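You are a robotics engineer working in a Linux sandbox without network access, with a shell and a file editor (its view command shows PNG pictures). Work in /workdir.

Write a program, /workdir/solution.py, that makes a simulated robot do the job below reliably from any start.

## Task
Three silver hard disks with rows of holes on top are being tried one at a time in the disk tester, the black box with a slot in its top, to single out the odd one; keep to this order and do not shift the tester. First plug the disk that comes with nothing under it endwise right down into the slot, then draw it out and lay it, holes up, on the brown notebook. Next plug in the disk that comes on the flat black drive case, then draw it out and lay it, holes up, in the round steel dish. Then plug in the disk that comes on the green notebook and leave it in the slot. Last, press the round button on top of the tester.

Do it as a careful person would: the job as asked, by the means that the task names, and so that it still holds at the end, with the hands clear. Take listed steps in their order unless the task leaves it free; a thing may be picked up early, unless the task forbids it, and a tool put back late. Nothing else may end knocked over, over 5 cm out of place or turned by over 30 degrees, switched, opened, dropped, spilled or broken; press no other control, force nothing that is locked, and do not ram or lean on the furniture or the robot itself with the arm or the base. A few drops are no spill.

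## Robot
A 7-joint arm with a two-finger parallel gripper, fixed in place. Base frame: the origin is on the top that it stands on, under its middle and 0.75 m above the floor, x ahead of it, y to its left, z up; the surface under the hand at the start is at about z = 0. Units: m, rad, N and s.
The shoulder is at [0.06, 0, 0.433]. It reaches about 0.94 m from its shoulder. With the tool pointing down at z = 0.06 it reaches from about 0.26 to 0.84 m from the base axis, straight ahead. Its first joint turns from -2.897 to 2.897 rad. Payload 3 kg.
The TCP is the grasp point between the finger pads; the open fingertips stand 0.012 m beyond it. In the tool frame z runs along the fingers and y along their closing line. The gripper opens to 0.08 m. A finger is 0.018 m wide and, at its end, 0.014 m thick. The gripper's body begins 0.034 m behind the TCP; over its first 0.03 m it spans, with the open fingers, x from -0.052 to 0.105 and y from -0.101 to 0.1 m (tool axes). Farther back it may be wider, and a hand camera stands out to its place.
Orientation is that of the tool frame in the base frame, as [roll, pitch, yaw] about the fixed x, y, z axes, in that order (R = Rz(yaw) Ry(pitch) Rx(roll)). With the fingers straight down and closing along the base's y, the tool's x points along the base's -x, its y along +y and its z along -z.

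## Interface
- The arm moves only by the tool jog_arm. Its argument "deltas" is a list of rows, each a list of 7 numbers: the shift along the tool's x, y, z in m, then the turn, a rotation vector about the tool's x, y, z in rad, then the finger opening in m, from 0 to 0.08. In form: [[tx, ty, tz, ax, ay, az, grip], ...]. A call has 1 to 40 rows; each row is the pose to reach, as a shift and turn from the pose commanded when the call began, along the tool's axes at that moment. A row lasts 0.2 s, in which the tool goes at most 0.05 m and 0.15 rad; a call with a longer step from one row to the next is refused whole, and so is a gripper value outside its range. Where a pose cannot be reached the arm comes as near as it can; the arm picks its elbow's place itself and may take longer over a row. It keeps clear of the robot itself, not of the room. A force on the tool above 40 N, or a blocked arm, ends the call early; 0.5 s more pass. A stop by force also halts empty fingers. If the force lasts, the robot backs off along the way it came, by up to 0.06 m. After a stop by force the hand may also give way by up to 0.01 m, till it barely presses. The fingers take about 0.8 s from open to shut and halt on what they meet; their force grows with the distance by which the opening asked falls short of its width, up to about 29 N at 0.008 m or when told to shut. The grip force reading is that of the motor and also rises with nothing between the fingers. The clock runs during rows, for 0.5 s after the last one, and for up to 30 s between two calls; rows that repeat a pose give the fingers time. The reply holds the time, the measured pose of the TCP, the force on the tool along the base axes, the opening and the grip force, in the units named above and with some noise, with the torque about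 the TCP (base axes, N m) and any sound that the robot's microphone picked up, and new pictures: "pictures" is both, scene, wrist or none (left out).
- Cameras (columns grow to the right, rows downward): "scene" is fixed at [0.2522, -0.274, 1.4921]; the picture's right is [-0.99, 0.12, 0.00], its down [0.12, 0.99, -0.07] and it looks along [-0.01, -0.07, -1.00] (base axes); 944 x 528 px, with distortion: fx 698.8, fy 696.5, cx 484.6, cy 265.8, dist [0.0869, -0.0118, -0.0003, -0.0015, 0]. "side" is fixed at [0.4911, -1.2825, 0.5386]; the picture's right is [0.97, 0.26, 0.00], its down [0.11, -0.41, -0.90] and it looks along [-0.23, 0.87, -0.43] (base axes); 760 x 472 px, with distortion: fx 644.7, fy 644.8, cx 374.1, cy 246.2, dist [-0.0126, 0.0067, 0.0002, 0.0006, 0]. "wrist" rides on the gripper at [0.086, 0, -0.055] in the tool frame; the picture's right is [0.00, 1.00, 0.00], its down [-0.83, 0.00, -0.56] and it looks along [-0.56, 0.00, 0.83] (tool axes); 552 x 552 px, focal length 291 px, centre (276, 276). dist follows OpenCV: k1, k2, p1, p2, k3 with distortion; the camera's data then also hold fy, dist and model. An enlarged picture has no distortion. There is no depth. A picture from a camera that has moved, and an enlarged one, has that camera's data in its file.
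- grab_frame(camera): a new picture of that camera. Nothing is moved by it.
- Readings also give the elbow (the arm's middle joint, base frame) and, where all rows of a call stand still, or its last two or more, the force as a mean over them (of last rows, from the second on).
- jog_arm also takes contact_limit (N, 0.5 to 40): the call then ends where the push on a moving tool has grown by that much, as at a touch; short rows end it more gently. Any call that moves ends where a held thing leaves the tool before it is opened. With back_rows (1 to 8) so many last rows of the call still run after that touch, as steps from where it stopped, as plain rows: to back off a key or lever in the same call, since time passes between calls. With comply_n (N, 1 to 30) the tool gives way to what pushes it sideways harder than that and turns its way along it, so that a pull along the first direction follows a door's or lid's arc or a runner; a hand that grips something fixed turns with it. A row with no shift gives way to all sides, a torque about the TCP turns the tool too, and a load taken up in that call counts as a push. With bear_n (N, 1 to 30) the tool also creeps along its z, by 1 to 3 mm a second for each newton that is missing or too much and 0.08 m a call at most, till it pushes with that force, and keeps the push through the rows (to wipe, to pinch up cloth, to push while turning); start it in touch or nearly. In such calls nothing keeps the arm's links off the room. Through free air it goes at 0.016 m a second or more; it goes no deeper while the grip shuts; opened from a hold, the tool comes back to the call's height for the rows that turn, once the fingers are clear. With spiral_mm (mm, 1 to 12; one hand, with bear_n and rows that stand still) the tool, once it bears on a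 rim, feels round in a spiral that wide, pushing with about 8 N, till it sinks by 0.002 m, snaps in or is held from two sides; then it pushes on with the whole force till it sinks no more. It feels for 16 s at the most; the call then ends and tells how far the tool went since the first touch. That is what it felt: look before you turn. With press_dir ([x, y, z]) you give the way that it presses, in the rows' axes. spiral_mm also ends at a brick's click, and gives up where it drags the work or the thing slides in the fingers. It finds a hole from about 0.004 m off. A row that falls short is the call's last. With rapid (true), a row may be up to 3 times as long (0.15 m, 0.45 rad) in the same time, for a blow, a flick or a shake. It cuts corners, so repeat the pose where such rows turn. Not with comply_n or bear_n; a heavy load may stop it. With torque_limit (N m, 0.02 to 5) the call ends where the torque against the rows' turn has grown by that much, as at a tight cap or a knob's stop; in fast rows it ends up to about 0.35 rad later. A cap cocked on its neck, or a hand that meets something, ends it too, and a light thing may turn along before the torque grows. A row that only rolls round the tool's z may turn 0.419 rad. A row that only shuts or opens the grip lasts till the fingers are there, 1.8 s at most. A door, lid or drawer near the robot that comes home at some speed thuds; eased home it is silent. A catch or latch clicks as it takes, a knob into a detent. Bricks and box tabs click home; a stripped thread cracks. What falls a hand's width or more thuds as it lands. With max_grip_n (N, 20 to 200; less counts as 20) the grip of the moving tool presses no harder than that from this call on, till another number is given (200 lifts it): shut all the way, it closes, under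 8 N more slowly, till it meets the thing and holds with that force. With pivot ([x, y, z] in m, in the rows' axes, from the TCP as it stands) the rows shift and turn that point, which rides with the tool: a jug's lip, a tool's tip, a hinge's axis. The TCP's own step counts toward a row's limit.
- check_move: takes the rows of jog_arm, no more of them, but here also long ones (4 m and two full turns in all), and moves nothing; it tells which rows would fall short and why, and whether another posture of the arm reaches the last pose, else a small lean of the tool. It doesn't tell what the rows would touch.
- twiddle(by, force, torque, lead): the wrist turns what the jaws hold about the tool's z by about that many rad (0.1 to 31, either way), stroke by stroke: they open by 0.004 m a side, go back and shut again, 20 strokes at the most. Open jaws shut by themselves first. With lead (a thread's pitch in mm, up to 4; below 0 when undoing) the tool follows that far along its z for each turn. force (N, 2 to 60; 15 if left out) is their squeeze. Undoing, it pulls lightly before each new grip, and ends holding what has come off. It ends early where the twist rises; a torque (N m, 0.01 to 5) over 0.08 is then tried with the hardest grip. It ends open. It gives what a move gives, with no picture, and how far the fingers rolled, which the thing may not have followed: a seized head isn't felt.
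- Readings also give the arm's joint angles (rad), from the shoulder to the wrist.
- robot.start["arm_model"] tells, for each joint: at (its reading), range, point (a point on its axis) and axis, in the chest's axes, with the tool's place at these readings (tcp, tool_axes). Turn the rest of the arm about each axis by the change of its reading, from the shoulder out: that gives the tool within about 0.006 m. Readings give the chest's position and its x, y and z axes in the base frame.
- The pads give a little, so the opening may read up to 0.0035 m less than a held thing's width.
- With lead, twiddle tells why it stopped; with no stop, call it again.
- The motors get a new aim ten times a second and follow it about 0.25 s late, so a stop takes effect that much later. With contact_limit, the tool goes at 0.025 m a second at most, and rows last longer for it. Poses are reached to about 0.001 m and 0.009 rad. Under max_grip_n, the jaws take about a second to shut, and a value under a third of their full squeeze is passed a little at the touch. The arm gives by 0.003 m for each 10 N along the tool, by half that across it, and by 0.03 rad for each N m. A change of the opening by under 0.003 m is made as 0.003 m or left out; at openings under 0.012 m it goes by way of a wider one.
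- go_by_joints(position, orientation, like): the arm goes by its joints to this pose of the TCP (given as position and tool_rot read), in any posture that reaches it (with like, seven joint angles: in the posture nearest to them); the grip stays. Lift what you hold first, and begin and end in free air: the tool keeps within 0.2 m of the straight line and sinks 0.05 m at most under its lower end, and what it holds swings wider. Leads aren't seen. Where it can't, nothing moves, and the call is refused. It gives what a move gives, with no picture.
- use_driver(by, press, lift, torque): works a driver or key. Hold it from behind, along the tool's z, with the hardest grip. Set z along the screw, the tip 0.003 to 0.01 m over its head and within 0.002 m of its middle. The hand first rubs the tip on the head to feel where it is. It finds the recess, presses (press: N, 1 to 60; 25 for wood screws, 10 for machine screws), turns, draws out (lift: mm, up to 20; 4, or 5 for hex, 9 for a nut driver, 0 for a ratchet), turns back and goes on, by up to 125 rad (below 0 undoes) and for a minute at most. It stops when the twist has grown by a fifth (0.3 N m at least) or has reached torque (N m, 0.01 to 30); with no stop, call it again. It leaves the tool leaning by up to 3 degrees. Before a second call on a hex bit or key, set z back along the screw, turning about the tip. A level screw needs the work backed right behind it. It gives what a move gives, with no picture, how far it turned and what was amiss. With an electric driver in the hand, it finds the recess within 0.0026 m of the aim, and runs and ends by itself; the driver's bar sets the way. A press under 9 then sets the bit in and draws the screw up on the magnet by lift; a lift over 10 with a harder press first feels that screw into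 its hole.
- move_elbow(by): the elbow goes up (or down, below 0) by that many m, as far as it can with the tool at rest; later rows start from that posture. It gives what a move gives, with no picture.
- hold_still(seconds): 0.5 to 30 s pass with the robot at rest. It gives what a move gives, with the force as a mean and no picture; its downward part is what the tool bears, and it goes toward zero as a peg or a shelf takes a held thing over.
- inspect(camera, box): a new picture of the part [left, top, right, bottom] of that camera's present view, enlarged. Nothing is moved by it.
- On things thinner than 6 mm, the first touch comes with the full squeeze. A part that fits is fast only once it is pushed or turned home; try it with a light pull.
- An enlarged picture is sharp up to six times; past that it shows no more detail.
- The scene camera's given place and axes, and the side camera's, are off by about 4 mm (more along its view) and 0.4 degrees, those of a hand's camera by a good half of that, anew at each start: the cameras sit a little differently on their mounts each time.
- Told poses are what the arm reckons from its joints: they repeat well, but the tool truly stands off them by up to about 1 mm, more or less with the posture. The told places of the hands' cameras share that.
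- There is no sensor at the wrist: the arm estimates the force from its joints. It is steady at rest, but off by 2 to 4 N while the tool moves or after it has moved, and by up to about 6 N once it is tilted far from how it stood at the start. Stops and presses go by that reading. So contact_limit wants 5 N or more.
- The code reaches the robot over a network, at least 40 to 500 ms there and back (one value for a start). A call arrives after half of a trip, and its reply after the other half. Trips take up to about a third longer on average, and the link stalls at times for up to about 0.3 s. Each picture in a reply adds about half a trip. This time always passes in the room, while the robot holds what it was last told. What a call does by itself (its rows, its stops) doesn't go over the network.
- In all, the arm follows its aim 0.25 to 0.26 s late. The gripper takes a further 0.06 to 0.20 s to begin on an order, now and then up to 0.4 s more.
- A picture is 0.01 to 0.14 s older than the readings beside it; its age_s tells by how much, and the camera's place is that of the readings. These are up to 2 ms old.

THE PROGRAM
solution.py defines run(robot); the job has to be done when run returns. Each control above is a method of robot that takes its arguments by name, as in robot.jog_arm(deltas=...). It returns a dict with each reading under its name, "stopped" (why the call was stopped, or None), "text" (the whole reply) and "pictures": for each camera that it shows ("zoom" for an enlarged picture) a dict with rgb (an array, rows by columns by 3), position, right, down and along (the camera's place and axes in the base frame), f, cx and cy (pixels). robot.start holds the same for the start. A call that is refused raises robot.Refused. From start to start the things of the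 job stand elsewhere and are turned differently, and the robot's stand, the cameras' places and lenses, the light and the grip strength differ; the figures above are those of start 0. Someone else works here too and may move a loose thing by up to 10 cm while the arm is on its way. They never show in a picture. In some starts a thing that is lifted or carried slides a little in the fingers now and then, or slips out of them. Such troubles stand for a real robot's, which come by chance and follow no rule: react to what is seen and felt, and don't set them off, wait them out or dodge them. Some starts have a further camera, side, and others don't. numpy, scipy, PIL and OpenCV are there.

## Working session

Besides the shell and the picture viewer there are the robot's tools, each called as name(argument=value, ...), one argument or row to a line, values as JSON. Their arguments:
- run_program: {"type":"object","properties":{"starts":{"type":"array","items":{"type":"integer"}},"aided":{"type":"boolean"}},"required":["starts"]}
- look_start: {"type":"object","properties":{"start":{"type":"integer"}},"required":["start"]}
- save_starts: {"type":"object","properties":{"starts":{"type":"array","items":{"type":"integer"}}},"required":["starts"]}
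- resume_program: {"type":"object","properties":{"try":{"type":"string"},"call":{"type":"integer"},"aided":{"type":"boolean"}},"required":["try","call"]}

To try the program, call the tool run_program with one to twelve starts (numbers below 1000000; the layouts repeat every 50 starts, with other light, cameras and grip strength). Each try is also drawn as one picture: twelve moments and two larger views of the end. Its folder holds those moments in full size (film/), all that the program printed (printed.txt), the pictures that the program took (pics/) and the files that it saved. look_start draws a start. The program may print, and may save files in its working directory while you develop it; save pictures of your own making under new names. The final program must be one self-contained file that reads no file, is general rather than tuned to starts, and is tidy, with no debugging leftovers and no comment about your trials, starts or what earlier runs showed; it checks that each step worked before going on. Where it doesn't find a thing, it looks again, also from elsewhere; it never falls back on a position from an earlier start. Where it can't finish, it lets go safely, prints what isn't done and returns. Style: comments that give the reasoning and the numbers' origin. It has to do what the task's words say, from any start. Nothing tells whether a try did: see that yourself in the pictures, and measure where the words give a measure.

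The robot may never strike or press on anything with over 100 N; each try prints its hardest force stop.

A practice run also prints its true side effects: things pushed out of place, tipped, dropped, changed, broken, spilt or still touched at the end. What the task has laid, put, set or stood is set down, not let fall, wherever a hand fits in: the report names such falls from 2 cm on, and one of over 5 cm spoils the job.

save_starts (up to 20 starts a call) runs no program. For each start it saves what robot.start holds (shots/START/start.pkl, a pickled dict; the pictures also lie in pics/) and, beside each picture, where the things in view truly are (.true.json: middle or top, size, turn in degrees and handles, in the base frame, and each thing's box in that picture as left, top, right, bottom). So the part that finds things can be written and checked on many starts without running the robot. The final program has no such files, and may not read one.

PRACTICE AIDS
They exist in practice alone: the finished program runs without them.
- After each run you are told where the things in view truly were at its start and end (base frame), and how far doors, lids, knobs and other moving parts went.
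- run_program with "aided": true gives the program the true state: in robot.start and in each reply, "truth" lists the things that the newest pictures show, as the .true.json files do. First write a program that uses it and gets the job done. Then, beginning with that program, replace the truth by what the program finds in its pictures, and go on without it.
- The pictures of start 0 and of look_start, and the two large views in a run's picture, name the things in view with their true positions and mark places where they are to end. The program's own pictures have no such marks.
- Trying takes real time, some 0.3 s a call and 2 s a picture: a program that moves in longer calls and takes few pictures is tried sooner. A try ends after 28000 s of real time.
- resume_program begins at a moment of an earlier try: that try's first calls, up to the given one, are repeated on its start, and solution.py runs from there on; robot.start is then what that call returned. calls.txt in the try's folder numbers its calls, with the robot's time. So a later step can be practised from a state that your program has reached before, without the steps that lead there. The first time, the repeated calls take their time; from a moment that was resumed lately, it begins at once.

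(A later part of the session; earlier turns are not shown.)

```bash
cd /workdir; cat dev/parts/30_shapes.py dev/parts/40_view.py
```

```text
# ---------------------------------------------------------------- what the things look like
# An outline is a table of edge samples: point, tangent, normal of the face that carries the edge
# (it is seen only from that side), and shade: 1 if the inside is brighter, -1 if darker, 0 if either.
# All sizes are measured in rectified close-ups of the things.

def edge_path(face, corners, shade=0, step=0.004):
    """Samples along a polyline that runs anticlockwise round an area in the plane z = 0 of face."""
    corners = apply(face, [[x, y, 0] for x, y in corners])
    rows = []
    for a, b in zip(corners, corners[1:]):
        count = max(1, round(np.linalg.norm(b - a) / step))
        rows += [[*(a + (b - a) * (k + 0.5) / count), *unit(b - a), *face[:3, 2], shade] for k in range(count)]
    return np.array(rows)


def edge_rect(face, half_x, half_y, shade=0, step=0.004):
    signs = [(-1, -1), (1, -1), (1, 1), (-1, 1), (-1, -1)]
    return edge_path(face, [(i * half_x, j * half_y) for i, j in signs], shade, step)


def edge_ring(face, radius, count, shade=0):
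    angles = (np.arange(count + 1) + 0.5) * 2 * np.pi / count
    radius /= np.cos(np.pi / count)  # the samples are the middles of the polygon's sides
    return edge_path(face, radius * np.column_stack([np.cos(angles), np.sin(angles)]), shade, step=1)


# The disk's frame: origin in the middle of the face with the holes, z out of that face, y toward
# the connector. The body is 72 x 102 x 10 mm; a small tab sticks out at the other end.
THICK, HALF_LENGTH = 0.010, 0.051
DISK_BOX = [-0.036, -0.061, -THICK], [0.036, HALF_LENGTH, 0]
HOLES = np.array([[x, y, 0] for y in (0.032, 0.012, -0.012, -0.038) for x in (-0.011, 0, 0.011, 0.022)
                  if (x, y) != (0.022, 0.012)])
UNDERSIDE, TAB_END = axes(-X, -Z, [0, 0, -0.0095]), axes(X, -Y, [0, -HALF_LENGTH, 0])
DISK = np.vstack([edge_ring(shift(hole), 0.0035, 8, -1) for hole in HOLES] + [
    edge_rect(np.eye(4), 0.036, HALF_LENGTH),
    edge_path(np.eye(4), [(0.022, -0.052), (0.022, -0.061), (0.032, -0.061), (0.032, -0.052)], 0, 0.003),
    # From the tab's end one sees the bright edge of the bent sheet, and the darker drive 1 mm inside it.
    edge_path(TAB_END, [(0.021, 0), (-0.036, 0), (-0.036, -0.0075)], 1, 0.002),
    edge_path(TAB_END, [(-0.0353, -0.0075), (-0.0353, -0.0007), (0.021, -0.0007)], 1, 0.002),
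    edge_path(TAB_END, [(0.0353, -0.001), (0.0353, -0.0075), (0.036, -0.0075), (0.036, 0)], 1, 0.001),
    edge_path(TAB_END @ shift(-0.001 * Z), [(-0.035, -0.0095), (0.025, -0.0095)]),
    edge_rect(UNDERSIDE, 0.0355, HALF_LENGTH - 0.0005),
    edge_rect(UNDERSIDE, 0.0283, 0.0405, 1, 0.003),  # the white label
    edge_path(axes(-X, -Z), [(-0.032, -0.052), (-0.032, -0.061), (-0.022, -0.061), (-0.022, -0.052)], 1, 0.003)])
# The label's print starts at the tab's end, here, and leaves the other end blank.
PRINT = np.array([[x, y, -0.0095] for x in np.linspace(-0.022, 0.022, 23) for y in np.linspace(-0.034, -0.018, 9)])
# Rectangles that give a disk away however it leans, as (pose of the middle, half sides): the label,
# the whole face, and the one that the outer holes span.
PATCHES = [(UNDERSIDE, 0.0283, 0.0405), (np.eye(4), 0.036, HALF_LENGTH)]
DOTS = [(shift([0.0055, -0.003, 0]), 0.0165, 0.035)]
# How a disk can rest on a level surface, as its pose over the middle of its footprint.
HOLES_UP = shift(THICK * Z)
HOLES_DOWN = turn(np.pi * Y)
UPRIGHT = axes(X, Y, [0, THICK / 2, HALF_LENGTH])

# The tester's frame: origin on the bench under the slot's middle, x along the slot, y away from the button.
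TESTER_TOP, SLOT_FLOOR = 0.055, 0.020
TESTER_BOX = [-0.06, -0.055, 0], [0.06, 0.035, TESTER_TOP]
BUTTON = np.array([0.035, -0.032, 0.056])
TESTER = np.vstack([edge_rect(shift(TESTER_TOP * Z), 0.0375, 0.006, -1, 0.002),
                    edge_rect(shift([0, -0.01, TESTER_TOP - 0.003]), 0.0595, 0.0445, 0, 0.006),  # under the bevel
                    edge_ring(shift(BUTTON), 0.0078, 16, 1)])

# The brown notebook has a blue stripe, 18 mm wide, across one end.
NOTEBOOK_TOP = 0.008
NOTEBOOK = np.vstack([edge_rect(shift(NOTEBOOK_TOP * Z), 0.05, 0.075),
                      edge_path(shift(NOTEBOOK_TOP * Z), [(-0.05, -0.057), (0.05, -0.057)])])

# The dish shows its rim and the edge of its floor. A level disk meets its sloping wall at DISK_SEAT.
DISH_RIM, DISH_RADIUS, DISK_SEAT = 0.042, 0.075, 0.022
DISH = np.vstack([edge_ring(shift(DISH_RIM * Z), DISH_RADIUS, 100), edge_ring(shift(0.0135 * Z), 0.0635, 60)])


# ---------------------------------------------------------------- seeing

class View:
    """One picture and its camera; finds outlines in it."""

    def __init__(self, picture, mount=np.eye(4)):
        self.told = axes(np.array(picture["right"]), picture["along"], picture["position"])
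        self.camera = self.told @ mount
        self.focal = np.array([picture["f"], picture.get("fy", picture["f"])])
        self.centre = np.array([picture["cx"], picture["cy"]]) - 0.5
        self.lens = picture.get("dist")
        self.rgb = picture["rgb"]
        self.free = np.ones(self.rgb.shape[:2], np.uint8)
        # On a log scale an edge is equally strong in light and in shade; the 12 tames the grain in black.
        self.light = np.log(self.rgb.astype(np.float32) + 12)
        self.slope_x, self.slope_y = self.slopes(self.light, 1.0)
        self.grain = self.directions(self.slope_x, self.slope_y)

    @staticmethod
    def slopes(image, blur):
        image = cv2.GaussianBlur(image, (0, 0), blur)
        return cv2.Sobel(image, cv2.CV_32F, 1, 0) / 8, cv2.Sobel(image, cv2.CV_32F, 0, 1) / 8

    @staticmethod
    def directions(slope_x, slope_y):
        """The edge normal at twice its angle, so that its sign drops out; of length 1 at any clear edge."""
        doubled = ((slope_x + 1j * slope_y) ** 2).mean(2)
        return doubled / ((slope_x ** 2 + slope_y ** 2).mean(2) + 0.025 ** 2)

    def pixels(self, points):
        local = (points - self.camera[:3, 3]) @ self.camera[:3, :3]
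        depth = np.maximum(local[..., 2], 1e-3)
        x, y = local[..., 0] / depth, local[..., 1] / depth
        if self.lens is not None:
            k1, k2, p1, p2, k3 = self.lens
            r2 = np.minimum(x * x + y * y, 1.5)  # farther out the polynomial would fold back into the picture
            gain = 1 + k1 * r2 + k2 * r2 ** 2 + k3 * r2 ** 3
            x, y = (x * gain + 2 * p1 * x * y + p2 * (r2 + 2 * x * x), y * gain + p1 * (r2 + 2 * y * y) + 2 * p2 * x * y)
        return np.clip(np.stack([x, y], -1) * self.focal + self.centre, -2e4, 2e4)

    @staticmethod
    def sample(image, pixels):
        pixels = np.atleast_2d(pixels).astype(np.float32)
        return cv2.remap(image, pixels if pixels.ndim == 3 else pixels[None], None, cv2.INTER_LINEAR)

    def hide(self, T, *boxes):
        """Leave out the part of the picture that is covered by the hull of boxes (low, high) in the frame T."""
        corners = apply(T, np.vstack([box_points(*box, step=1) for box in boxes]))
        cv2.fillConvexPoly(self.free, cv2.convexHull(self.pixels(corners).astype(np.int32)), 0)

    def scale(self, point):
        """Pixels per metre at a point."""
        return self.focal[0] / max((point - self.camera[:3, 3]) @ self.camera[:3, 2], 0.02)

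    def ahead(self):
        """The point of the bench in the middle of the picture."""
        return self.camera[:3, 3] - self.camera[:3, 2] * self.camera[2, 3] / min(self.camera[2, 2], -0.5)

    def facing(self, outline, T, floor=-1.0):
        """The samples above floor whose face is turned toward the camera."""
        points = apply(T, outline[:, :3])
        sight = self.camera[:3, 3] - points
        cosine = (sight * (outline[:, 6:9] @ T[:3, :3].T)).sum(1) / np.linalg.norm(sight, axis=1)
        return outline[(cosine > 0.07) & (points[:, 2] > floor)]

    def trace(self, outline, poses):
        """Pixels and inward unit normals (as complex numbers) of the samples, for one pose or a stack."""
        R, p = poses[..., :3, :3].swapaxes(-1, -2), poses[..., None, :3, 3]
        pixels = self.pixels(outline[:, :3] @ R + p)
        ahead = self.pixels((outline[:, :3] + 1e-4 * outline[:, 3:6]) @ R + p) - pixels
        normal = ahead[..., 1] - 1j * ahead[..., 0]
        return pixels, normal / (np.abs(normal) + 1e-9)

    def edges(self, outline, T, reach):
        """For each sample the nearest strong edge across it: pixel, normal, offset, weight (0 to 1), in view."""
        pixels, normal = self.trace(outline, T)
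        normal = np.column_stack([normal.real, normal.imag])
        offsets = np.arange(-int(2 * reach) - 1, int(2 * reach) + 2) / 2
        line = pixels[:, None] + offsets[:, None] * normal[:, None]
        gx, gy = self.sample(self.slope_x, line), self.sample(self.slope_y, line)
        across = gx * normal[:, :1, None] + gy * normal[:, 1:, None]
        along = gx * normal[:, 1:, None] - gy * normal[:, :1, None]
        strength = np.sqrt((across ** 2).mean(2))
        worth = np.maximum(strength - np.sqrt((along ** 2).mean(2)), 0)
        worth[across.mean(2) * outline[:, 9:] < 0] *= 0.3  # a mirroring face can invert the shade
        before, here, after = strength[:, :-2], strength[:, 1:-1], strength[:, 2:]
        worth = worth[:, 1:-1] * ((here >= before) & (here > after))
        at = np.arange(len(outline)), (np.sqrt(worth) * np.exp(-0.7 * (offsets[1:-1] / reach) ** 2)).argmax(1)
        peak = (before - after)[at] / np.minimum((before - 2 * here + after)[at], -1e-9) / 4
        seen = self.sample(self.free, pixels)[0] > 0
        weight = seen * worth[at] ** 2 / (worth[at] ** 2 + 0.012 ** 2)
        return pixels, normal, offsets[1:-1][at[1]] + np.clip(peak, -0.5, 0.5), weight, seen

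    def fit(self, outline, T, spread, floor=-1.0, start=None):
        """Pull an outline onto the edges near it. Gives (score, pose): the score is the share of the
        outline that then lies on an edge. spread: how far off T may be, along and about its own axes."""
        now = T if start is None else start
        spread, scale = np.array(spread), self.scale(T[:3, 3])
        for metres in (0.004, 0.003, 0.002, 0.0015, 0.001, 0.001, 0.0007):
            reach = max(metres * scale, 1.5 + metres * 400)
            part = self.facing(outline, now, floor)
            if len(part) < 20:
                return 0.0, T
            pixels, normal, offset, weight, seen = self.edges(part, now, reach)
            weight = weight / (1 + (2 * offset / reach) ** 2) / (0.5 * reach) ** 2
            R = now[:3, :3].T
            points = part[:, :3] @ R + now[:3, 3]
            moves = [np.tile(a, (len(part), 1)) for a in R] + [np.cross(a, points - now[:3, 3]) for a in R]
            J = np.column_stack([((self.pixels(points + 1e-5 * m) - pixels) * normal).sum(1) / 1e-5 for m in moves])
            step = np.linalg.solve(J.T @ (weight[:, None] * J) + np.diag(spread ** -2.0),
                                   J.T @ (weight * offset) - twist(inv(T) @ now) / spread ** 2)
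            now = now @ motion(step)
        tolerance = max(0.0007 * scale, 1.0)
        _, _, offset, weight, seen = self.edges(part, now, 1.5 * tolerance)
        # What is mostly hidden cannot earn a high score.
        return (weight * np.exp(-0.5 * (offset / tolerance) ** 2)).sum() / max(seen.sum(), 0.45 * len(part)), now

    def track(self, outline, T, spread, floor=-1.0, pivot=(0, 0, 0)):
        """Like fit, but from farther off: narrow a cloud of trial poses down, then fit the best of them."""
        random = np.random.default_rng(0)
        part = self.facing(outline, T, floor)
        starts, best = [T], np.zeros((1, 6))
        for share, blur in ((1.0, 0.0015), (0.35, 0.001), (0.12, 0.0006)) if len(part) else ():
            trials = best[random.integers(len(best), size=1500)] + share * np.array(spread) * random.normal(size=(1500, 6))
            poses = np.tile(np.eye(4), (len(trials), 1, 1))
            poses[:, :3, :3] = Rotation.from_rotvec(trials[:, 3:]).as_matrix()
            poses[:, :3, 3] = trials[:, :3] + pivot - poses[:, :3, :3] @ pivot
            poses = T @ poses
            grain = np.dstack([self.grain.real, self.grain.imag]) * self.free[..., None]
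            pixels, normal = self.trace(part, poses)
            found = self.sample(cv2.GaussianBlur(grain, (0, 0), max(blur * self.scale(T[:3, 3]), 0.7)), pixels)
            order = np.argsort(-((found[..., 0] - 1j * found[..., 1]) * normal ** 2).real.sum(1))
            best = trials[order[:25]]
            starts.append(poses[order[0]])
        return max((self.fit(outline, T, spread, floor, start) for start in starts), key=lambda found: found[0])

    def rectified(self, image, middle, half, cell):
        """The image as it would look from straight above if all lay in the level plane through middle."""
        ticks = np.arange(-half, half, cell)
        grid = middle + ticks[None, :, None] * X + ticks[:, None, None] * Y
        return self.sample(image, self.pixels(grid)), grid

    def search(self, outline, rest, middle, half, count, turns=48):
        """Likely poses of a thing that rests as rest says, turned any way, within half of middle.
        The edge directions in the plane of its top are correlated with those of its outline."""
        cell = 0.002
        points, tangents = apply(rest, outline[:, :3]), outline[:, 3:6] @ rest[:3, :3].T
        upward = (outline[:, 6:9] @ rest[2, :3]) > 0.9
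        height = np.median(points[upward, 2])
        top = upward & (np.abs(points[:, 2] - height) < 0.011)
        points, inward = points[top, 0] + 1j * points[top, 1], 1j * (tangents[top, 0] + 1j * tangents[top, 1])
        middle = middle + height * Z
        smooth = cv2.GaussianBlur(self.light, (0, 0), max(0.4 * cell * self.scale(middle), 0.3))
        flat, grid = self.rectified(smooth, middle, half + 0.08, cell)
        valid = cv2.erode(self.rectified(self.free, middle, half + 0.08, cell)[0], np.ones((7, 7), np.uint8))
        gx, gy = self.slopes(flat, 0.6)
        signed = (gx + 1j * gy).mean(2)
        size = (fft.next_fast_len(len(grid)),) * 2
        spectra = [fft.fft2(valid * field, size) for field in (self.directions(gx, gy), signed / (np.abs(signed) + 0.03))]
        best, best_yaw = np.full(size, -np.inf), np.zeros(size)
        for yaw in np.arange(turns) * 2 * np.pi / turns:
            at, normal = points * np.exp(1j * yaw) / cell, inward * np.exp(1j * yaw)
            product = 0
            for spectrum, values in zip(spectra, (normal ** 2, normal * outline[top, 9])):
                stamp = np.zeros(size, np.complex64)
                np.add.at(stamp, (np.round(at.imag).astype(int), np.round(at.real).astype(int)), values)
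                product = product + spectrum * fft.fft2(stamp).conj()
            score = cv2.GaussianBlur(fft.ifft2(product).real, (0, 0), 0.6)
            best_yaw[score > best] = yaw
            best = np.maximum(best, score)
        best = best[:len(grid), :len(grid)]
        best[np.abs(grid - middle).max(2) > half] = -np.inf
        poses = []
        for _ in range(count):
            i, j = np.unravel_index(best.argmax(), best.shape)
            poses.append(level(*grid[i, j] - height * Z, best_yaw[i, j]) @ rest)
            best[np.linalg.norm(grid - grid[i, j], axis=2) < 0.03] = -np.inf
        return poses

    def quadrilaterals(self):
        """Corners of the four-sided patches that are brighter than their surround, and of four-sided
        groups of dark dots, each with the rectangles of a disk that it could be."""
        grey, found = cv2.GaussianBlur(self.light.mean(2), (0, 0), 0.6), []
        for threshold in np.arange(grey.min(), grey.max(), 0.08):
            contours, tree = cv2.findContours((grey > threshold).astype(np.uint8), cv2.RETR_CCOMP, cv2.CHAIN_APPROX_NONE)
            for k, contour in enumerate(contours):
                area = cv2.contourArea(contour)
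                if area < 300 or tree[0, k, 3] >= 0:
                    continue
                shapes = [(contour, PATCHES)] if area > 0.8 * cv2.contourArea(cv2.convexHull(contour)) else []
                dots = [contours[i] for i in np.flatnonzero(tree[0, :, 3] == k) if len(contours[i]) > 5]
                if 10 <= len(dots) <= 20:
                    size = np.median([len(dot) for dot in dots])
                    shapes.append((np.array([dot.mean(0) for dot in dots if 0.55 < len(dot) / size < 1.8]), DOTS))
                for points, rectangles in shapes:
                    hull = cv2.convexHull(points.astype(np.float32), clockwise=True)
                    corners = cv2.approxPolyDP(hull, 0.025 * cv2.arcLength(hull, True), True)[:, 0]
                    if len(corners) == 4 and all(np.linalg.norm(corners[:, None] - other, axis=2).min(1).max() > 3 for other, _ in found):
                        found.append((corners, rectangles))
        return found

    def leaning_disks(self):
        """Poses near the bench, in any attitude, in which a disk would show one of the quadrilaterals."""
        matrix = np.array([[self.focal[0], 0, self.centre[0]], [0, self.focal[1], self.centre[1]], [0, 0, 1]])
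        poses = []
        for corners, rectangles in self.quadrilaterals():
            for face, half_x, half_y in rectangles:
                model = np.array([[-1, -1, 0], [1, -1, 0], [1, 1, 0], [-1, 1, 0]]) * [half_x, half_y, 0]
                for first in range(4):
                    _, turns, places, misses = cv2.solvePnPGeneric(
                        model, np.roll(corners, first, 0), matrix, None, flags=cv2.SOLVEPNP_IPPE)
                    for rotation, place, miss in zip(turns, places, misses):
                        if miss < 0.5 + 0.02 * np.ptp(corners, axis=0).max():
                            T = self.camera @ motion(np.append(place, rotation)) @ inv(face)
                            if -0.03 < apply(T, box_points(*DISK_BOX, step=1))[:, 2].min() < 0.07:
                                poses.append(T)
        return poses

    def contrast(self, points, floor):
        """The mean slope of the picture at the points; not a number if few of them are in view above floor."""
        pixels = self.pixels(points)
        seen = (self.sample(self.free, pixels)[0] > 0) & (points[:, 2] > floor)
        slope = np.hypot(self.sample(self.slope_x, pixels), self.sample(self.slope_y, pixels))[0]
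        return slope[seen].mean() + 1e-4 if seen.mean() > 0.3 else np.nan

    def squareness(self, T):
        """The cosine between a pose's z axis and its line of sight to the camera."""
        return unit(self.camera[:3, 3] - T[:3, 3]) @ T[:3, 2]

    def colour(self, points):
        """Median red, green and blue at those of the points that are in view; grey if none is."""
        pixels = self.pixels(points)
        colours = self.sample(self.rgb, pixels)[0][self.sample(self.free, pixels)[0] > 0]
        return np.median(colours, axis=0) + 5.0 if len(colours) else np.ones(3)
```

```bash
cd /workdir; cat dev/parts/50_eyes.py; sed -n 1,260p dev/parts/60_job.py
```

```text
class Thing:
    """One of the things of the job: its looks, how it may rest, and where it was last seen."""
    rests, turns = [np.eye(4)], 72
    spread = 0.005, 0.005, 0.002, 0.004, 0.004, 0.04  # it stands level on the bench
    least = 0.6  # seen from near by, chance edges score up to about 0.4 and the real thing 0.75 or more

    def __init__(self, name):
        self.name, self.pose, self.lost = name, None, True

    def settled(self, T):
        """The pose T with the noise taken out that the way of resting rules out."""
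        return level(*T[:2, 3], T[2, 3].clip(-0.002, 0.002), yaw_of(T))

    def guesses(self, view, middle, half, count):
        """Rough poses within half of middle in which a picture may show the thing."""
        return [T for rest in self.rests for T in view.search(self.outline, rest, middle * [1, 1, 0], half, count, self.turns)]

    def match(self, view, guess, wider=1, floor=-1.0):
        """Score and pose of the best match near a guess; what is lower than floor is hidden."""
        return view.track(self.outline, guess, wider * np.array(self.spread), floor)

    def convincing(self, score, T, view, expected=False):
        """Whether a match in a picture can be believed. expected: it lies where the thing was last seen."""
        return score >= self.least

    def coloured_right(self, view, T):
        return True

    def boxes(self):
        return [] if self.pose is None else [(self.pose, *self.box)]


class Tester(Thing):
    outline, box = TESTER, TESTER_BOX


class Notebook(Thing):
    outline, box = NOTEBOOK, ([-0.05, -0.075, 0], [0.05, 0.075, NOTEBOOK_TOP])
    least = 0.7  # its two long sides alone make 0.5
    seat, leeway = NOTEBOOK_TOP, 0.025

    def coloured_right(self, view, T):
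        """Red over blue is about 4.5 times as high on the cover as on the stripe, under any colour cast."""
        cover, stripe = (view.colour(apply(T, [[x, y, NOTEBOOK_TOP] for x in np.linspace(-0.04, 0.04, 9) for y in ys]))
                         for ys in ((-0.04, 0.0, 0.06), (-0.066,)))
        return cover[0] / cover[2] > 2.5 * stripe[0] / stripe[2]


class Dish(Thing):
    outline, turns = DISH, 1
    least = 0.55
    seat, leeway = DISK_SEAT, 0.015

    def boxes(self):
        """Three boxes, turned against each other, cover the circle."""
        high = np.array([DISH_RADIUS, DISH_RADIUS / 2, DISH_RIM])
        return [(self.pose @ turn(k * np.pi / 3 * Z), high * [-1, -1, 0], high) for k in range(3) if self.pose is not None]


class Disk(Thing):
    outline, box, turns = DISK, DISK_BOX, 48
    rests = [raised(rest, height) for rest in (HOLES_UP, HOLES_DOWN) for height in (0.002, 0.018)]
    spread = 0.005, 0.005, 0.005, 0.08, 0.08, 0.08  # it may lean on something
    least = 0.72
    laid = False  # whether it was last set down, not let fall, where it belongs

    def guesses(self, view, middle, half, count):
        leaning = view.leaning_disks() if view.lens is None else []  # the fixed cameras are too far off for that
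        return super().guesses(view, middle, half, count) + [T for T in leaning if beside(T, shift(middle)) < 1.5 * half]

    def match(self, view, guess, wider=1, floor=-1.0):
        """From behind, a disk's outline is nearly the same at both ends, and other rectangles resemble it.
        Its label settles both: the printed end has 2.3 to 7 times the contrast of the blank one."""
        score, T = super().match(view, guess, wider, floor)
        if view.squareness(T) < -0.3:
            ratio = view.contrast(apply(T, PRINT), floor) / view.contrast(apply(T @ turn(np.pi * Z), PRINT), floor)
            if ratio < 1 / 1.5:
                ratio, (score, T) = 1 / ratio, super().match(view, T @ turn(np.pi * Z), 1, floor)
            score *= 1.1 if ratio > 2 else 0.85 if ratio > 0 else 1
        return score, T

    def convincing(self, score, T, view, expected=False):
        """Seen end on, a disk is just a few straight lines, which other things have too, and scores
        from 0.55; so such a match counts only where the disk is expected."""
        face = abs(view.squareness(T))
        if expected:
            return score >= (self.least if face > 0.6 else 0.5)
        return score >= self.least and face > 0.3 and apply(T, HOLES)[:, 2].min() > -0.015

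    def boxes(self):
        """A lost disk may be standing anywhere near to where it was last."""
        if self.lost and self.pose is not None:
            return [(level(*self.pose[:2, 3], 0, 0), [-0.08, -0.08, 0], [0.08, 0.08, 0.112])]
        return super().boxes()

    def settled(self, T):
        for rest in (HOLES_UP, HOLES_DOWN, UPRIGHT):
            if lean(T, rest) < 0.035:
                return at_height(levelled(T, rest), max(T[2, 3], rest[2, 3]))  # it cannot be in the bench
        return T


class Eyes:
    """Takes pictures and finds things in them."""

    def __init__(self, arm):
        self.arm = arm
        self.mount = np.eye(4)  # how the hand camera truly sits, against its told place

    def view(self, camera="wrist"):
        picture = self.arm.call("grab_frame", camera=camera)["pictures"][camera]
        if camera != "wrist":
            return View(picture)
        view, inner = View(picture, self.mount), self.arm.opening / 2
        view.hide(self.arm.tool, ([-0.03, -0.1, -0.05], [0.02, 0.1, -0.034]))
        for side in (self.arm.tool, self.arm.tool @ turn(np.pi * Z)):  # each finger, from its pad to its root
            view.hide(side, ([-0.01, inner, -0.013], [0.01, inner + 0.018, 0.013]),
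                      ([-0.013, inner + 0.009, -0.04], [0.013, inner + 0.04, -0.03]))
        return view

    def close_up(self, camera, view, points):
        """An enlarged picture of the part of a fixed camera's view that holds the points."""
        pixels, size = view.pixels(points), np.array(view.free.shape[::-1])
        half = np.clip(0.7 * (np.ptp(pixels, axis=0) / size).max(), 1 / 12, 0.5) * size
        middle = np.clip((pixels.min(0) + pixels.max(0)) / 2, half, size - half)
        box = np.concatenate([middle - half, middle + half]).round().astype(int).tolist()
        return View(self.arm.call("inspect", camera=camera, box=box)["pictures"]["zoom"])

    def search(self, thing, view, camera, middle, half, taken=(), count=1):
        """Up to count places within half of middle where a picture shows the thing, as (score, pose, view),
        the best first. taken: poses that other things of the same looks are known to have."""
        guesses = [view.fit(thing.outline, T, thing.spread) for T in thing.guesses(view, middle, half, count + len(taken) + 3)]
        guesses = [T for score, T in sorted(guesses, key=lambda guess: -guess[0])
                   if score > 0.25 and thing.coloured_right(view, T) and not self.among(T, taken)]
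        places, near_views = [], []
        # A second pass allows for guesses that are farther off.
        for wider, T in [(1, T) for T in guesses[:6 * count + 4]] + [(3, T) for T in guesses[:3 * count]]:
            # A fixed camera is too far off to tell a thing from chance edges without enlarging it.
            near = view if camera == "wrist" else next((v for P, v in near_views if beside(T, P) < 0.02), None)
            if near is None and len(near_views) < count + 3:
                near = self.close_up(camera, view, apply(T, thing.outline[:, :3]))
                near_views.append((T, near))
            if near is not None:
                score, T = thing.match(near, T, wider)
                if thing.convincing(score, T, near) and not self.among(T, taken):
                    places = self.distinct(places + [(score, T, near)])
            if len(places) >= count and places[count - 1][0] > 0.8:
                break
        return places[:count]

    @staticmethod
    def among(T, poses):
        """Whether a match is a thing at one of the poses, rather than one that has fallen on top of it."""
        return any(beside(T, P) < 0.04 and lean(T, P) < 0.3 and (apart(T, P)[1] < 0.3 or T[2, 3] < P[2, 3] + 0.007) for P in poses)

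    @staticmethod
    def distinct(found):
        """Of matches that overlap, keep the best."""
        places = []
        for place in sorted(found, key=lambda place: -place[0]):
            if all(beside(place[1], other[1]) > 0.04 for other in places):
                places.append(place)
        return places

    def calibrate(self, sightings):
        """Find how the hand camera sits from (view, pose) of one disk that lies on the bare bench: the
        mount is right when all views agree on a level disk, and one at about the bench's height."""
        def misses(x):
            mount, disk = motion(x[:6]), level(*x[6:])
            rows = [twist(inv(disk) @ view.told @ mount @ inv(view.camera) @ T) / np.repeat([0.0006, 0.005], 3)
                    for view, T in sightings]
            return np.concatenate(rows + [x[:6] / np.repeat([0.003, 0.005], 3), [(x[8] - THICK) / 0.0007]])

        T = sightings[0][1]
        best = least_squares(misses, [0] * 6 + [*T[:3, 3], yaw_of(T)], loss="soft_l1", f_scale=2, x_scale=0.002)
        if np.abs(best.fun[:-7]).max() > 5:
            raise Trouble("the views of the disk do not agree")
        self.mount = motion(best.x[:6])


# ---------------------------------------------------------------- grips and the workplace
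# A grip is the tool's pose in the disk's frame. The fingers always close on the disk's long sides.

def grip(degrees, along, height=None, spare=0.001):
    """The tool leans by degrees from straight onto the holes toward the connector. Without a height,
    the fingertips end spare above whatever the disk lies on."""
    sin, cos = np.sin(np.radians(degrees)), np.cos(np.radians(degrees))
    height = 0.012 * cos + 0.009 * sin + spare - THICK if height is None else height
    return axes(cos * Y + sin * Z, sin * Y - cos * Z, [0, along, height])


def fingertips(point, ahead, degrees):
    """The tool pose that puts the lowest edge of the shut fingertips on a point, pointing down and by degrees ahead."""
    sin, cos = np.sin(np.radians(degrees)), np.cos(np.radians(degrees))
    return axes(ahead, sin * ahead - cos * Z, point) @ shift([0.009 if degrees else 0, 0, -0.012])


# At 37 degrees the hand clears the bench both with the disk lying and with it standing, and the
# camera faces the holes. In the slot that grip would put the hand behind the tester, under the shelf,
# so the disk is stood on its end and taken anew from its back, with the tool 28 degrees off the vertical.
FLAT_GRIP, END_GRIP = grip(37, -0.026), grip(118, -0.029, -0.008)
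BACK_GRIP = shift(-THICK * Z) @ HOLES_DOWN @ FLAT_GRIP
# For a disk that has fallen beside something, or out of reach of the usual grips.
ODD_GRIPS = [face @ end @ grip(degrees, along, spare=0.002) for face in (np.eye(4), shift(-THICK * Z) @ HOLES_DOWN)
             for end in (np.eye(4), turn(np.pi * Z)) for degrees in (37, 10) for along in (-0.026, 0.0, 0.03)]
# The slot is keyed: the holes face away from the button. The lip at the connector adds 0.4 mm on their side.
SEATED = shift([0, -0.0004, SLOT_FLOOR]) @ UPRIGHT


def overhead(place):
    """Tool poses with the camera 0.26 m above a place, from where it shows half a metre of the bench."""
    return [level(*place[:2], 0.16, yaw) @ FLAT_GRIP for yaw in YAWS]


def aslant(place, yaws):
    """Tool poses from which the camera looks down on a place at 45 degrees, heading as the y axis of a
    frame with one of the yaws. A disk that stands or leans shows its face only so."""
    return [level(*place[:2], 0.05, yaw) @ turn(np.pi / 4 * X) @ turn(roll * Z) @ raised(FLAT_GRIP, 0.15)
            for yaw in yaws for roll in (0, np.pi)]


# What the arm has to keep off, measured in pictures of the workplace: boxes in the base frame ...
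STAND = [(np.eye(4), [-0.25, -0.135, 0], [0.16, 0.215, 0.1]), (np.eye(4), [-0.1, -0.085, 0], [0.135, 0.085, 0.5])]
LOW_THINGS = np.eye(4), [-2, -2, -1], [2, 2, 0.035]  # the layer in which small things lie about
# ... and boxes in the bench's frame, which is the tester's as it first stands.
SHELF = [-1.5, 0.018, 0.29], [0.33, 0.5, 0.345]
FURNITURE = [SHELF,
             ([-1.5, 0.1, 0.3], [0.33, 0.5, 0.62]),  # things on the shelf
             ([-0.6, 0.0, 0], [-0.255, 0.3, 0.29]),  # loudspeaker
             ([0.295, 0.065, 0], [0.33, 0.4, 0.3]),  # the shelf's side
             ([0.35, -0.16, 0], [0.9, 0.4, 0.4]),  # cabinet
             ([-0.23, -0.135, 0], [-0.17, 0.11, 0.05]),  # power strip
             ([-0.22, -0.035, 0], [-0.12, 0.01, 0.095]),  # mains adapter and cord
             ([0.045, -0.34, 0], [0.255, -0.28, 0.019])]  # battery
# A disk is carried low and well inside the bench's edges (y = -0.63, x = 0.335), in case it should fall.
CARRYING_SPACE = [-0.28, -0.53, 0], [0.25, 0.05, 0.19]
ANYWHERE = np.eye(4), [-2, -2, -2], [2, 2, 2]
OVER_SLOT = 0.045  # this far above its seat a disk clears the tester by 10 mm, and the camera the shelf by 23 mm
OVER_PLACE = 0.045  # ... and the dish's rim by 25 mm
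TOUCH = 6  # N; the force reading cannot tell less
YAWS = np.radians(np.arange(0, 360, 30))


# ---------------------------------------------------------------- the job

class Job:
    def __init__(self, robot):
        self.arm = Arm(robot)
        self.planner, self.eyes = self.arm.planner, Eyes(self.arm)
        self.fixed_cameras = [camera for camera in ("scene", "side") if camera in robot.start["pictures"]]
        self.tester, self.notebook, self.dish = Tester("the tester"), Notebook("the brown notebook"), Dish("the dish")
        self.disks = [Disk(f"the {which} disk") for which in ("first", "second", "third")]
        self.things = [self.tester, self.notebook, self.dish, *self.disks]
        self.bench = None
        self.held, self.in_hand = None, None  # the disk in the fingers, and its pose in the tool's frame
        self.supports = []  # boxes round what the disks came on
        self.spots = []  # free, level places where a disk can be set down for a new grip
        self.blocked = []  # grips that the fingers could not get down to
        # Drawn in to 0.33 m from the base axis, the hand is clear of the shelf in any direction.
        self.drawn_in = pose(self.arm.tool[:3, :3], [*0.33 * unit(self.arm.tool[:2, 3]), 0.36])

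    # ------------------------------------------------------------ getting about

    def room(self):
        return STAND + ([] if self.bench is None else [(self.bench, *box) for box in FURNITURE])

    def loose(self, *but):
        """Boxes round the things of the job, and round what the disks came on."""
        return self.supports + [box for thing in self.things for box in thing.boxes()
                                if thing is not self.held and thing not in but]

    def load(self):
        """The fingers and what they hold, as points in the tool's frame."""
        return FINGERS if self.held is None else np.vstack([FINGERS, apply(self.in_hand, box_points(*DISK_BOX))])

    def plan(self, poses, *but, now=None, rounds=1):
        """Cost and posture for gliding through the poses; the cost is infinite where there is no room."""
        now = self.arm.joints if now is None else now
        cost, gap, joints = self.planner.posture(poses, self.room() + self.loose(*but), now, rounds)
        return (cost, joints) if gap > 0.005 else (np.inf, None)

    def over_slot(self, T):
        return self.tester.pose is not None and beside(T, self.tester.pose) < 0.06 and T[2, 3] < 0.2

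    def in_slot(self, disk):
        return beside(disk.pose, self.tester.pose @ SEATED) < 0.01 and lean(disk.pose, UPRIGHT) < 0.15

    def in_front(self, T, distance=0.08):
        return shift(-distance * self.tester.pose[:3, 1]) @ T

    def rise(self):
        """Go straight up until fingers and load are clear of everything, or as far as the shelf allows."""
        heights, joints, rows = np.arange(0, 0.15, 0.005), self.arm.joints, []
        for height in heights:
            rows.append(joints := self.planner.inverse(raised(self.arm.tool, height), joints)[0][0])
        below = self.planner.clearance(np.array(rows), self.loose() + [LOW_THINGS], self.load())
        above = self.planner.clearance(np.array(rows), [] if self.bench is None else [(self.bench, *SHELF)]) - 0.012
        height = heights[np.minimum(np.minimum(below, np.minimum.accumulate(above)), 0.03).argmax()]
        if self.held and self.over_slot(self.arm.tool):
            # A disk comes out of its connector at about 5 N; much more would move the tester.
            if height and self.arm.lift(height, 0.005, 15):
                raise Trouble("the disk sticks in the slot")
        elif height:
            self.arm.move(raised(self.arm.tool, height), 0.02)

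    def withdraw(self):
        self.rise()
        if self.over_slot(self.arm.tool):
            self.arm.move(self.in_front(self.arm.tool))

    def travel(self, poses, *but):
        """Take the tool to the first of the poses, in a posture from which it can glide through the rest.
        There is little room over the tester, so the hand goes in and out from the front, in a straight line."""
        self.withdraw()
        way = [self.in_front(poses[0])] + poses if self.over_slot(poses[0]) else poses
        boxes = self.room() + self.loose() + [LOW_THINGS]
        fence = (self.bench, *CARRYING_SPACE) if self.held else ANYWHERE
        for _ in range(3):
            _, joints = self.plan(way, *but, rounds=5)
            if joints is not None:
                with suppress(Refusal):  # the next plan takes another posture
                    self.arm.swing(self.planner.route(self.arm.joints, joints, boxes, self.load(), fence), way[0])
                    return self.arm.move(poses[0])
        raise Trouble("there is no room for the arm")

    def visit(self, options):
        """Go to the handiest of these poses; tell whether the arm got there."""
        costs = [self.plan([T])[0] for T in options]
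        with suppress(Trouble):
            if np.isfinite(min(costs)):
                self.travel([options[np.argmin(costs)]])
                return True
        return False

    # ------------------------------------------------------------ looking

    def vantages(self, near=None):
        """Name cameras to look through, one after the other, and move the arm so that each shows more."""
        def from_hand(stations):
            return ("wrist" for options in stations if self.visit(options))

        if near is not None:
            yield from from_hand([overhead(near)] + [aslant(near, yaws) for yaws in YAWS.reshape(4, 3)])
        yield "scene"
        start = np.arctan2(self.drawn_in[1, 3], self.drawn_in[0, 3])
        # Swung to either side of the work, the arm frees the view of the fixed cameras.
        for swing in (0, 0.9, -0.9) if self.bench is None else yaw_of(self.bench) + np.radians([90, -25]) - start:
            if self.visit([turn((swing + more) * Z) @ self.drawn_in for more in (-0.1, 0, 0.1)]):
                yield from self.fixed_cameras + ["wrist"]
        if self.bench is not None:  # these places cover the bench within reach
            places = apply(self.bench, [[0.05, -0.45, 0], [0.13, -0.16, 0], [-0.14, -0.25, 0], [-0.1, -0.15, 0]])
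            yield from from_hand([overhead(place) for place in places])
            yield from from_hand([aslant(place, yaws) for place in places[:3] for yaws in YAWS.reshape(3, 4)])

    def look_round(self, thing, count=1):
        """Search the bench for count things that look like this one; yields each picture's full set."""
        near = None if thing.pose is None else thing.pose[:3, 3]
        for camera in self.vantages(near):
            view = self.eyes.view(camera)
            if camera == "wrist":
                middle, half = view.ahead(), 0.3
            elif near is not None:
                middle, half = near, 0.35
            else:
                middle, half = (self.drawn_in[:3, 3], 0.7) if self.bench is None else (apply(self.bench, -0.25 * Y), 0.45)
            found = self.eyes.search(thing, view, camera, middle, half, self.twins(thing), count)
            if len(found) == count:
                yield found
        raise Trouble(f"{thing.name} is nowhere to be seen")

    def twins(self, thing):
        return [other.pose for other in self.things
                if type(other) is type(thing) and other is not thing and other.pose is not None]

    def find(self, thing):
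        _, T, _ = next(self.look_round(thing))[0]
        thing.pose, thing.lost = thing.settled(T), False

    def floor(self, T):
        """The height under which a disk at T is hidden."""
        return TESTER_TOP + 0.001 if self.tester.pose is not None and beside(T, self.tester.pose) < 0.03 else -1.0

    def look(self):
        """A picture from the hand. A held disk may have slid, mostly about the line between the
        fingers, so its place in the hand is measured anew each time."""
        view = self.eyes.view()
        if self.held:
            expected = self.arm.tool @ self.in_hand
            for wider in (1, 2.5):
                spread = np.array([0.001, 0.003, 0.003, 0.1, 0.01, 0.01]) * wider
                score, T = view.track(DISK, expected, spread, self.floor(expected), inv(self.in_hand)[:3, 3])
                if score > 0.65:
                    break
            else:
                raise Trouble(f"{self.held.name} is not seen in the fingers")
            self.held.pose, self.in_hand = T, inv(self.arm.tool) @ T
            view.hide(T, DISK_BOX)
        return view

    def sight(self, thing, view):
        """Measure a thing in a picture from the hand, also if someone has moved it by the 10 cm that
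        they may. Tells how far it was from where it was thought to be."""
        found, is_disk = [], isinstance(thing, Disk)
        guess = self.tester.pose @ SEATED if is_disk and thing.lost and self.over_slot(thing.pose) else thing.pose
        score, T = thing.match(view, guess, floor=self.floor(guess) if is_disk else -1.0)
        if thing.convincing(score, T, view, not thing.lost and apart(T, guess)[0] < 0.015):
            found.append((score, T))
        if all(score < 0.7 for score, _ in found):
            places = self.eyes.search(thing, view, "wrist", thing.pose[:3, 3], 0.14, self.twins(thing))
            found += [place[:2] for place in places]
        thing.lost = not found
        if thing.lost:
            raise Trouble(f"{thing.name} is not where it was")
        _, T = max(found, key=lambda place: place[0])
        before, thing.pose = thing.pose, thing.settled(T)
        distance, angle = apart(before, thing.pose)
        return distance + 0.05 * angle

    def relocate(self, thing):
        """Look for a lost thing from where the hand is, then from elsewhere."""
        if self.over_slot(thing.pose):  # a disk may have dropped into it
            self.visit(aslant(self.tester.pose[:3, 3], yaw_of(self.tester.pose) + np.array([-0.2, 0, 0.2])))
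        try:
            self.sight(thing, self.look())
        except Trouble:
            self.find(thing)

    def sort_disks(self):
        """Find the three disks, and tell them apart by what they lie on: the greenest surround is the
        notebook's, and the drive case holds its disk 16 mm higher than the bare bench does."""
        sample = Disk("a row of three disks")
        sample.rests, sample.spread, sample.least = [raised(HOLES_UP, 0.008)], (0.005, 0.005, 0.012, 0.01, 0.01, 0.08), 0.8
        rim = edge_rect(shift(-THICK * Z), 0.044, 0.062)[:, :3]
        for found in self.look_round(sample, 3):
            greenness = [view.colour(apply(T, rim)) @ [-0.5, 1, -0.5] for _, T, view in found]
            _, third, _ = found.pop(np.argmax(greenness))
            first, second = sorted((T for _, T, _ in found), key=lambda T: T[2, 3])
            if second[2, 3] - first[2, 3] > 0.007:
                break
        for disk, T, height in zip(self.disks, (first, second, third), (0.0, 0.016, 0.007)):
```

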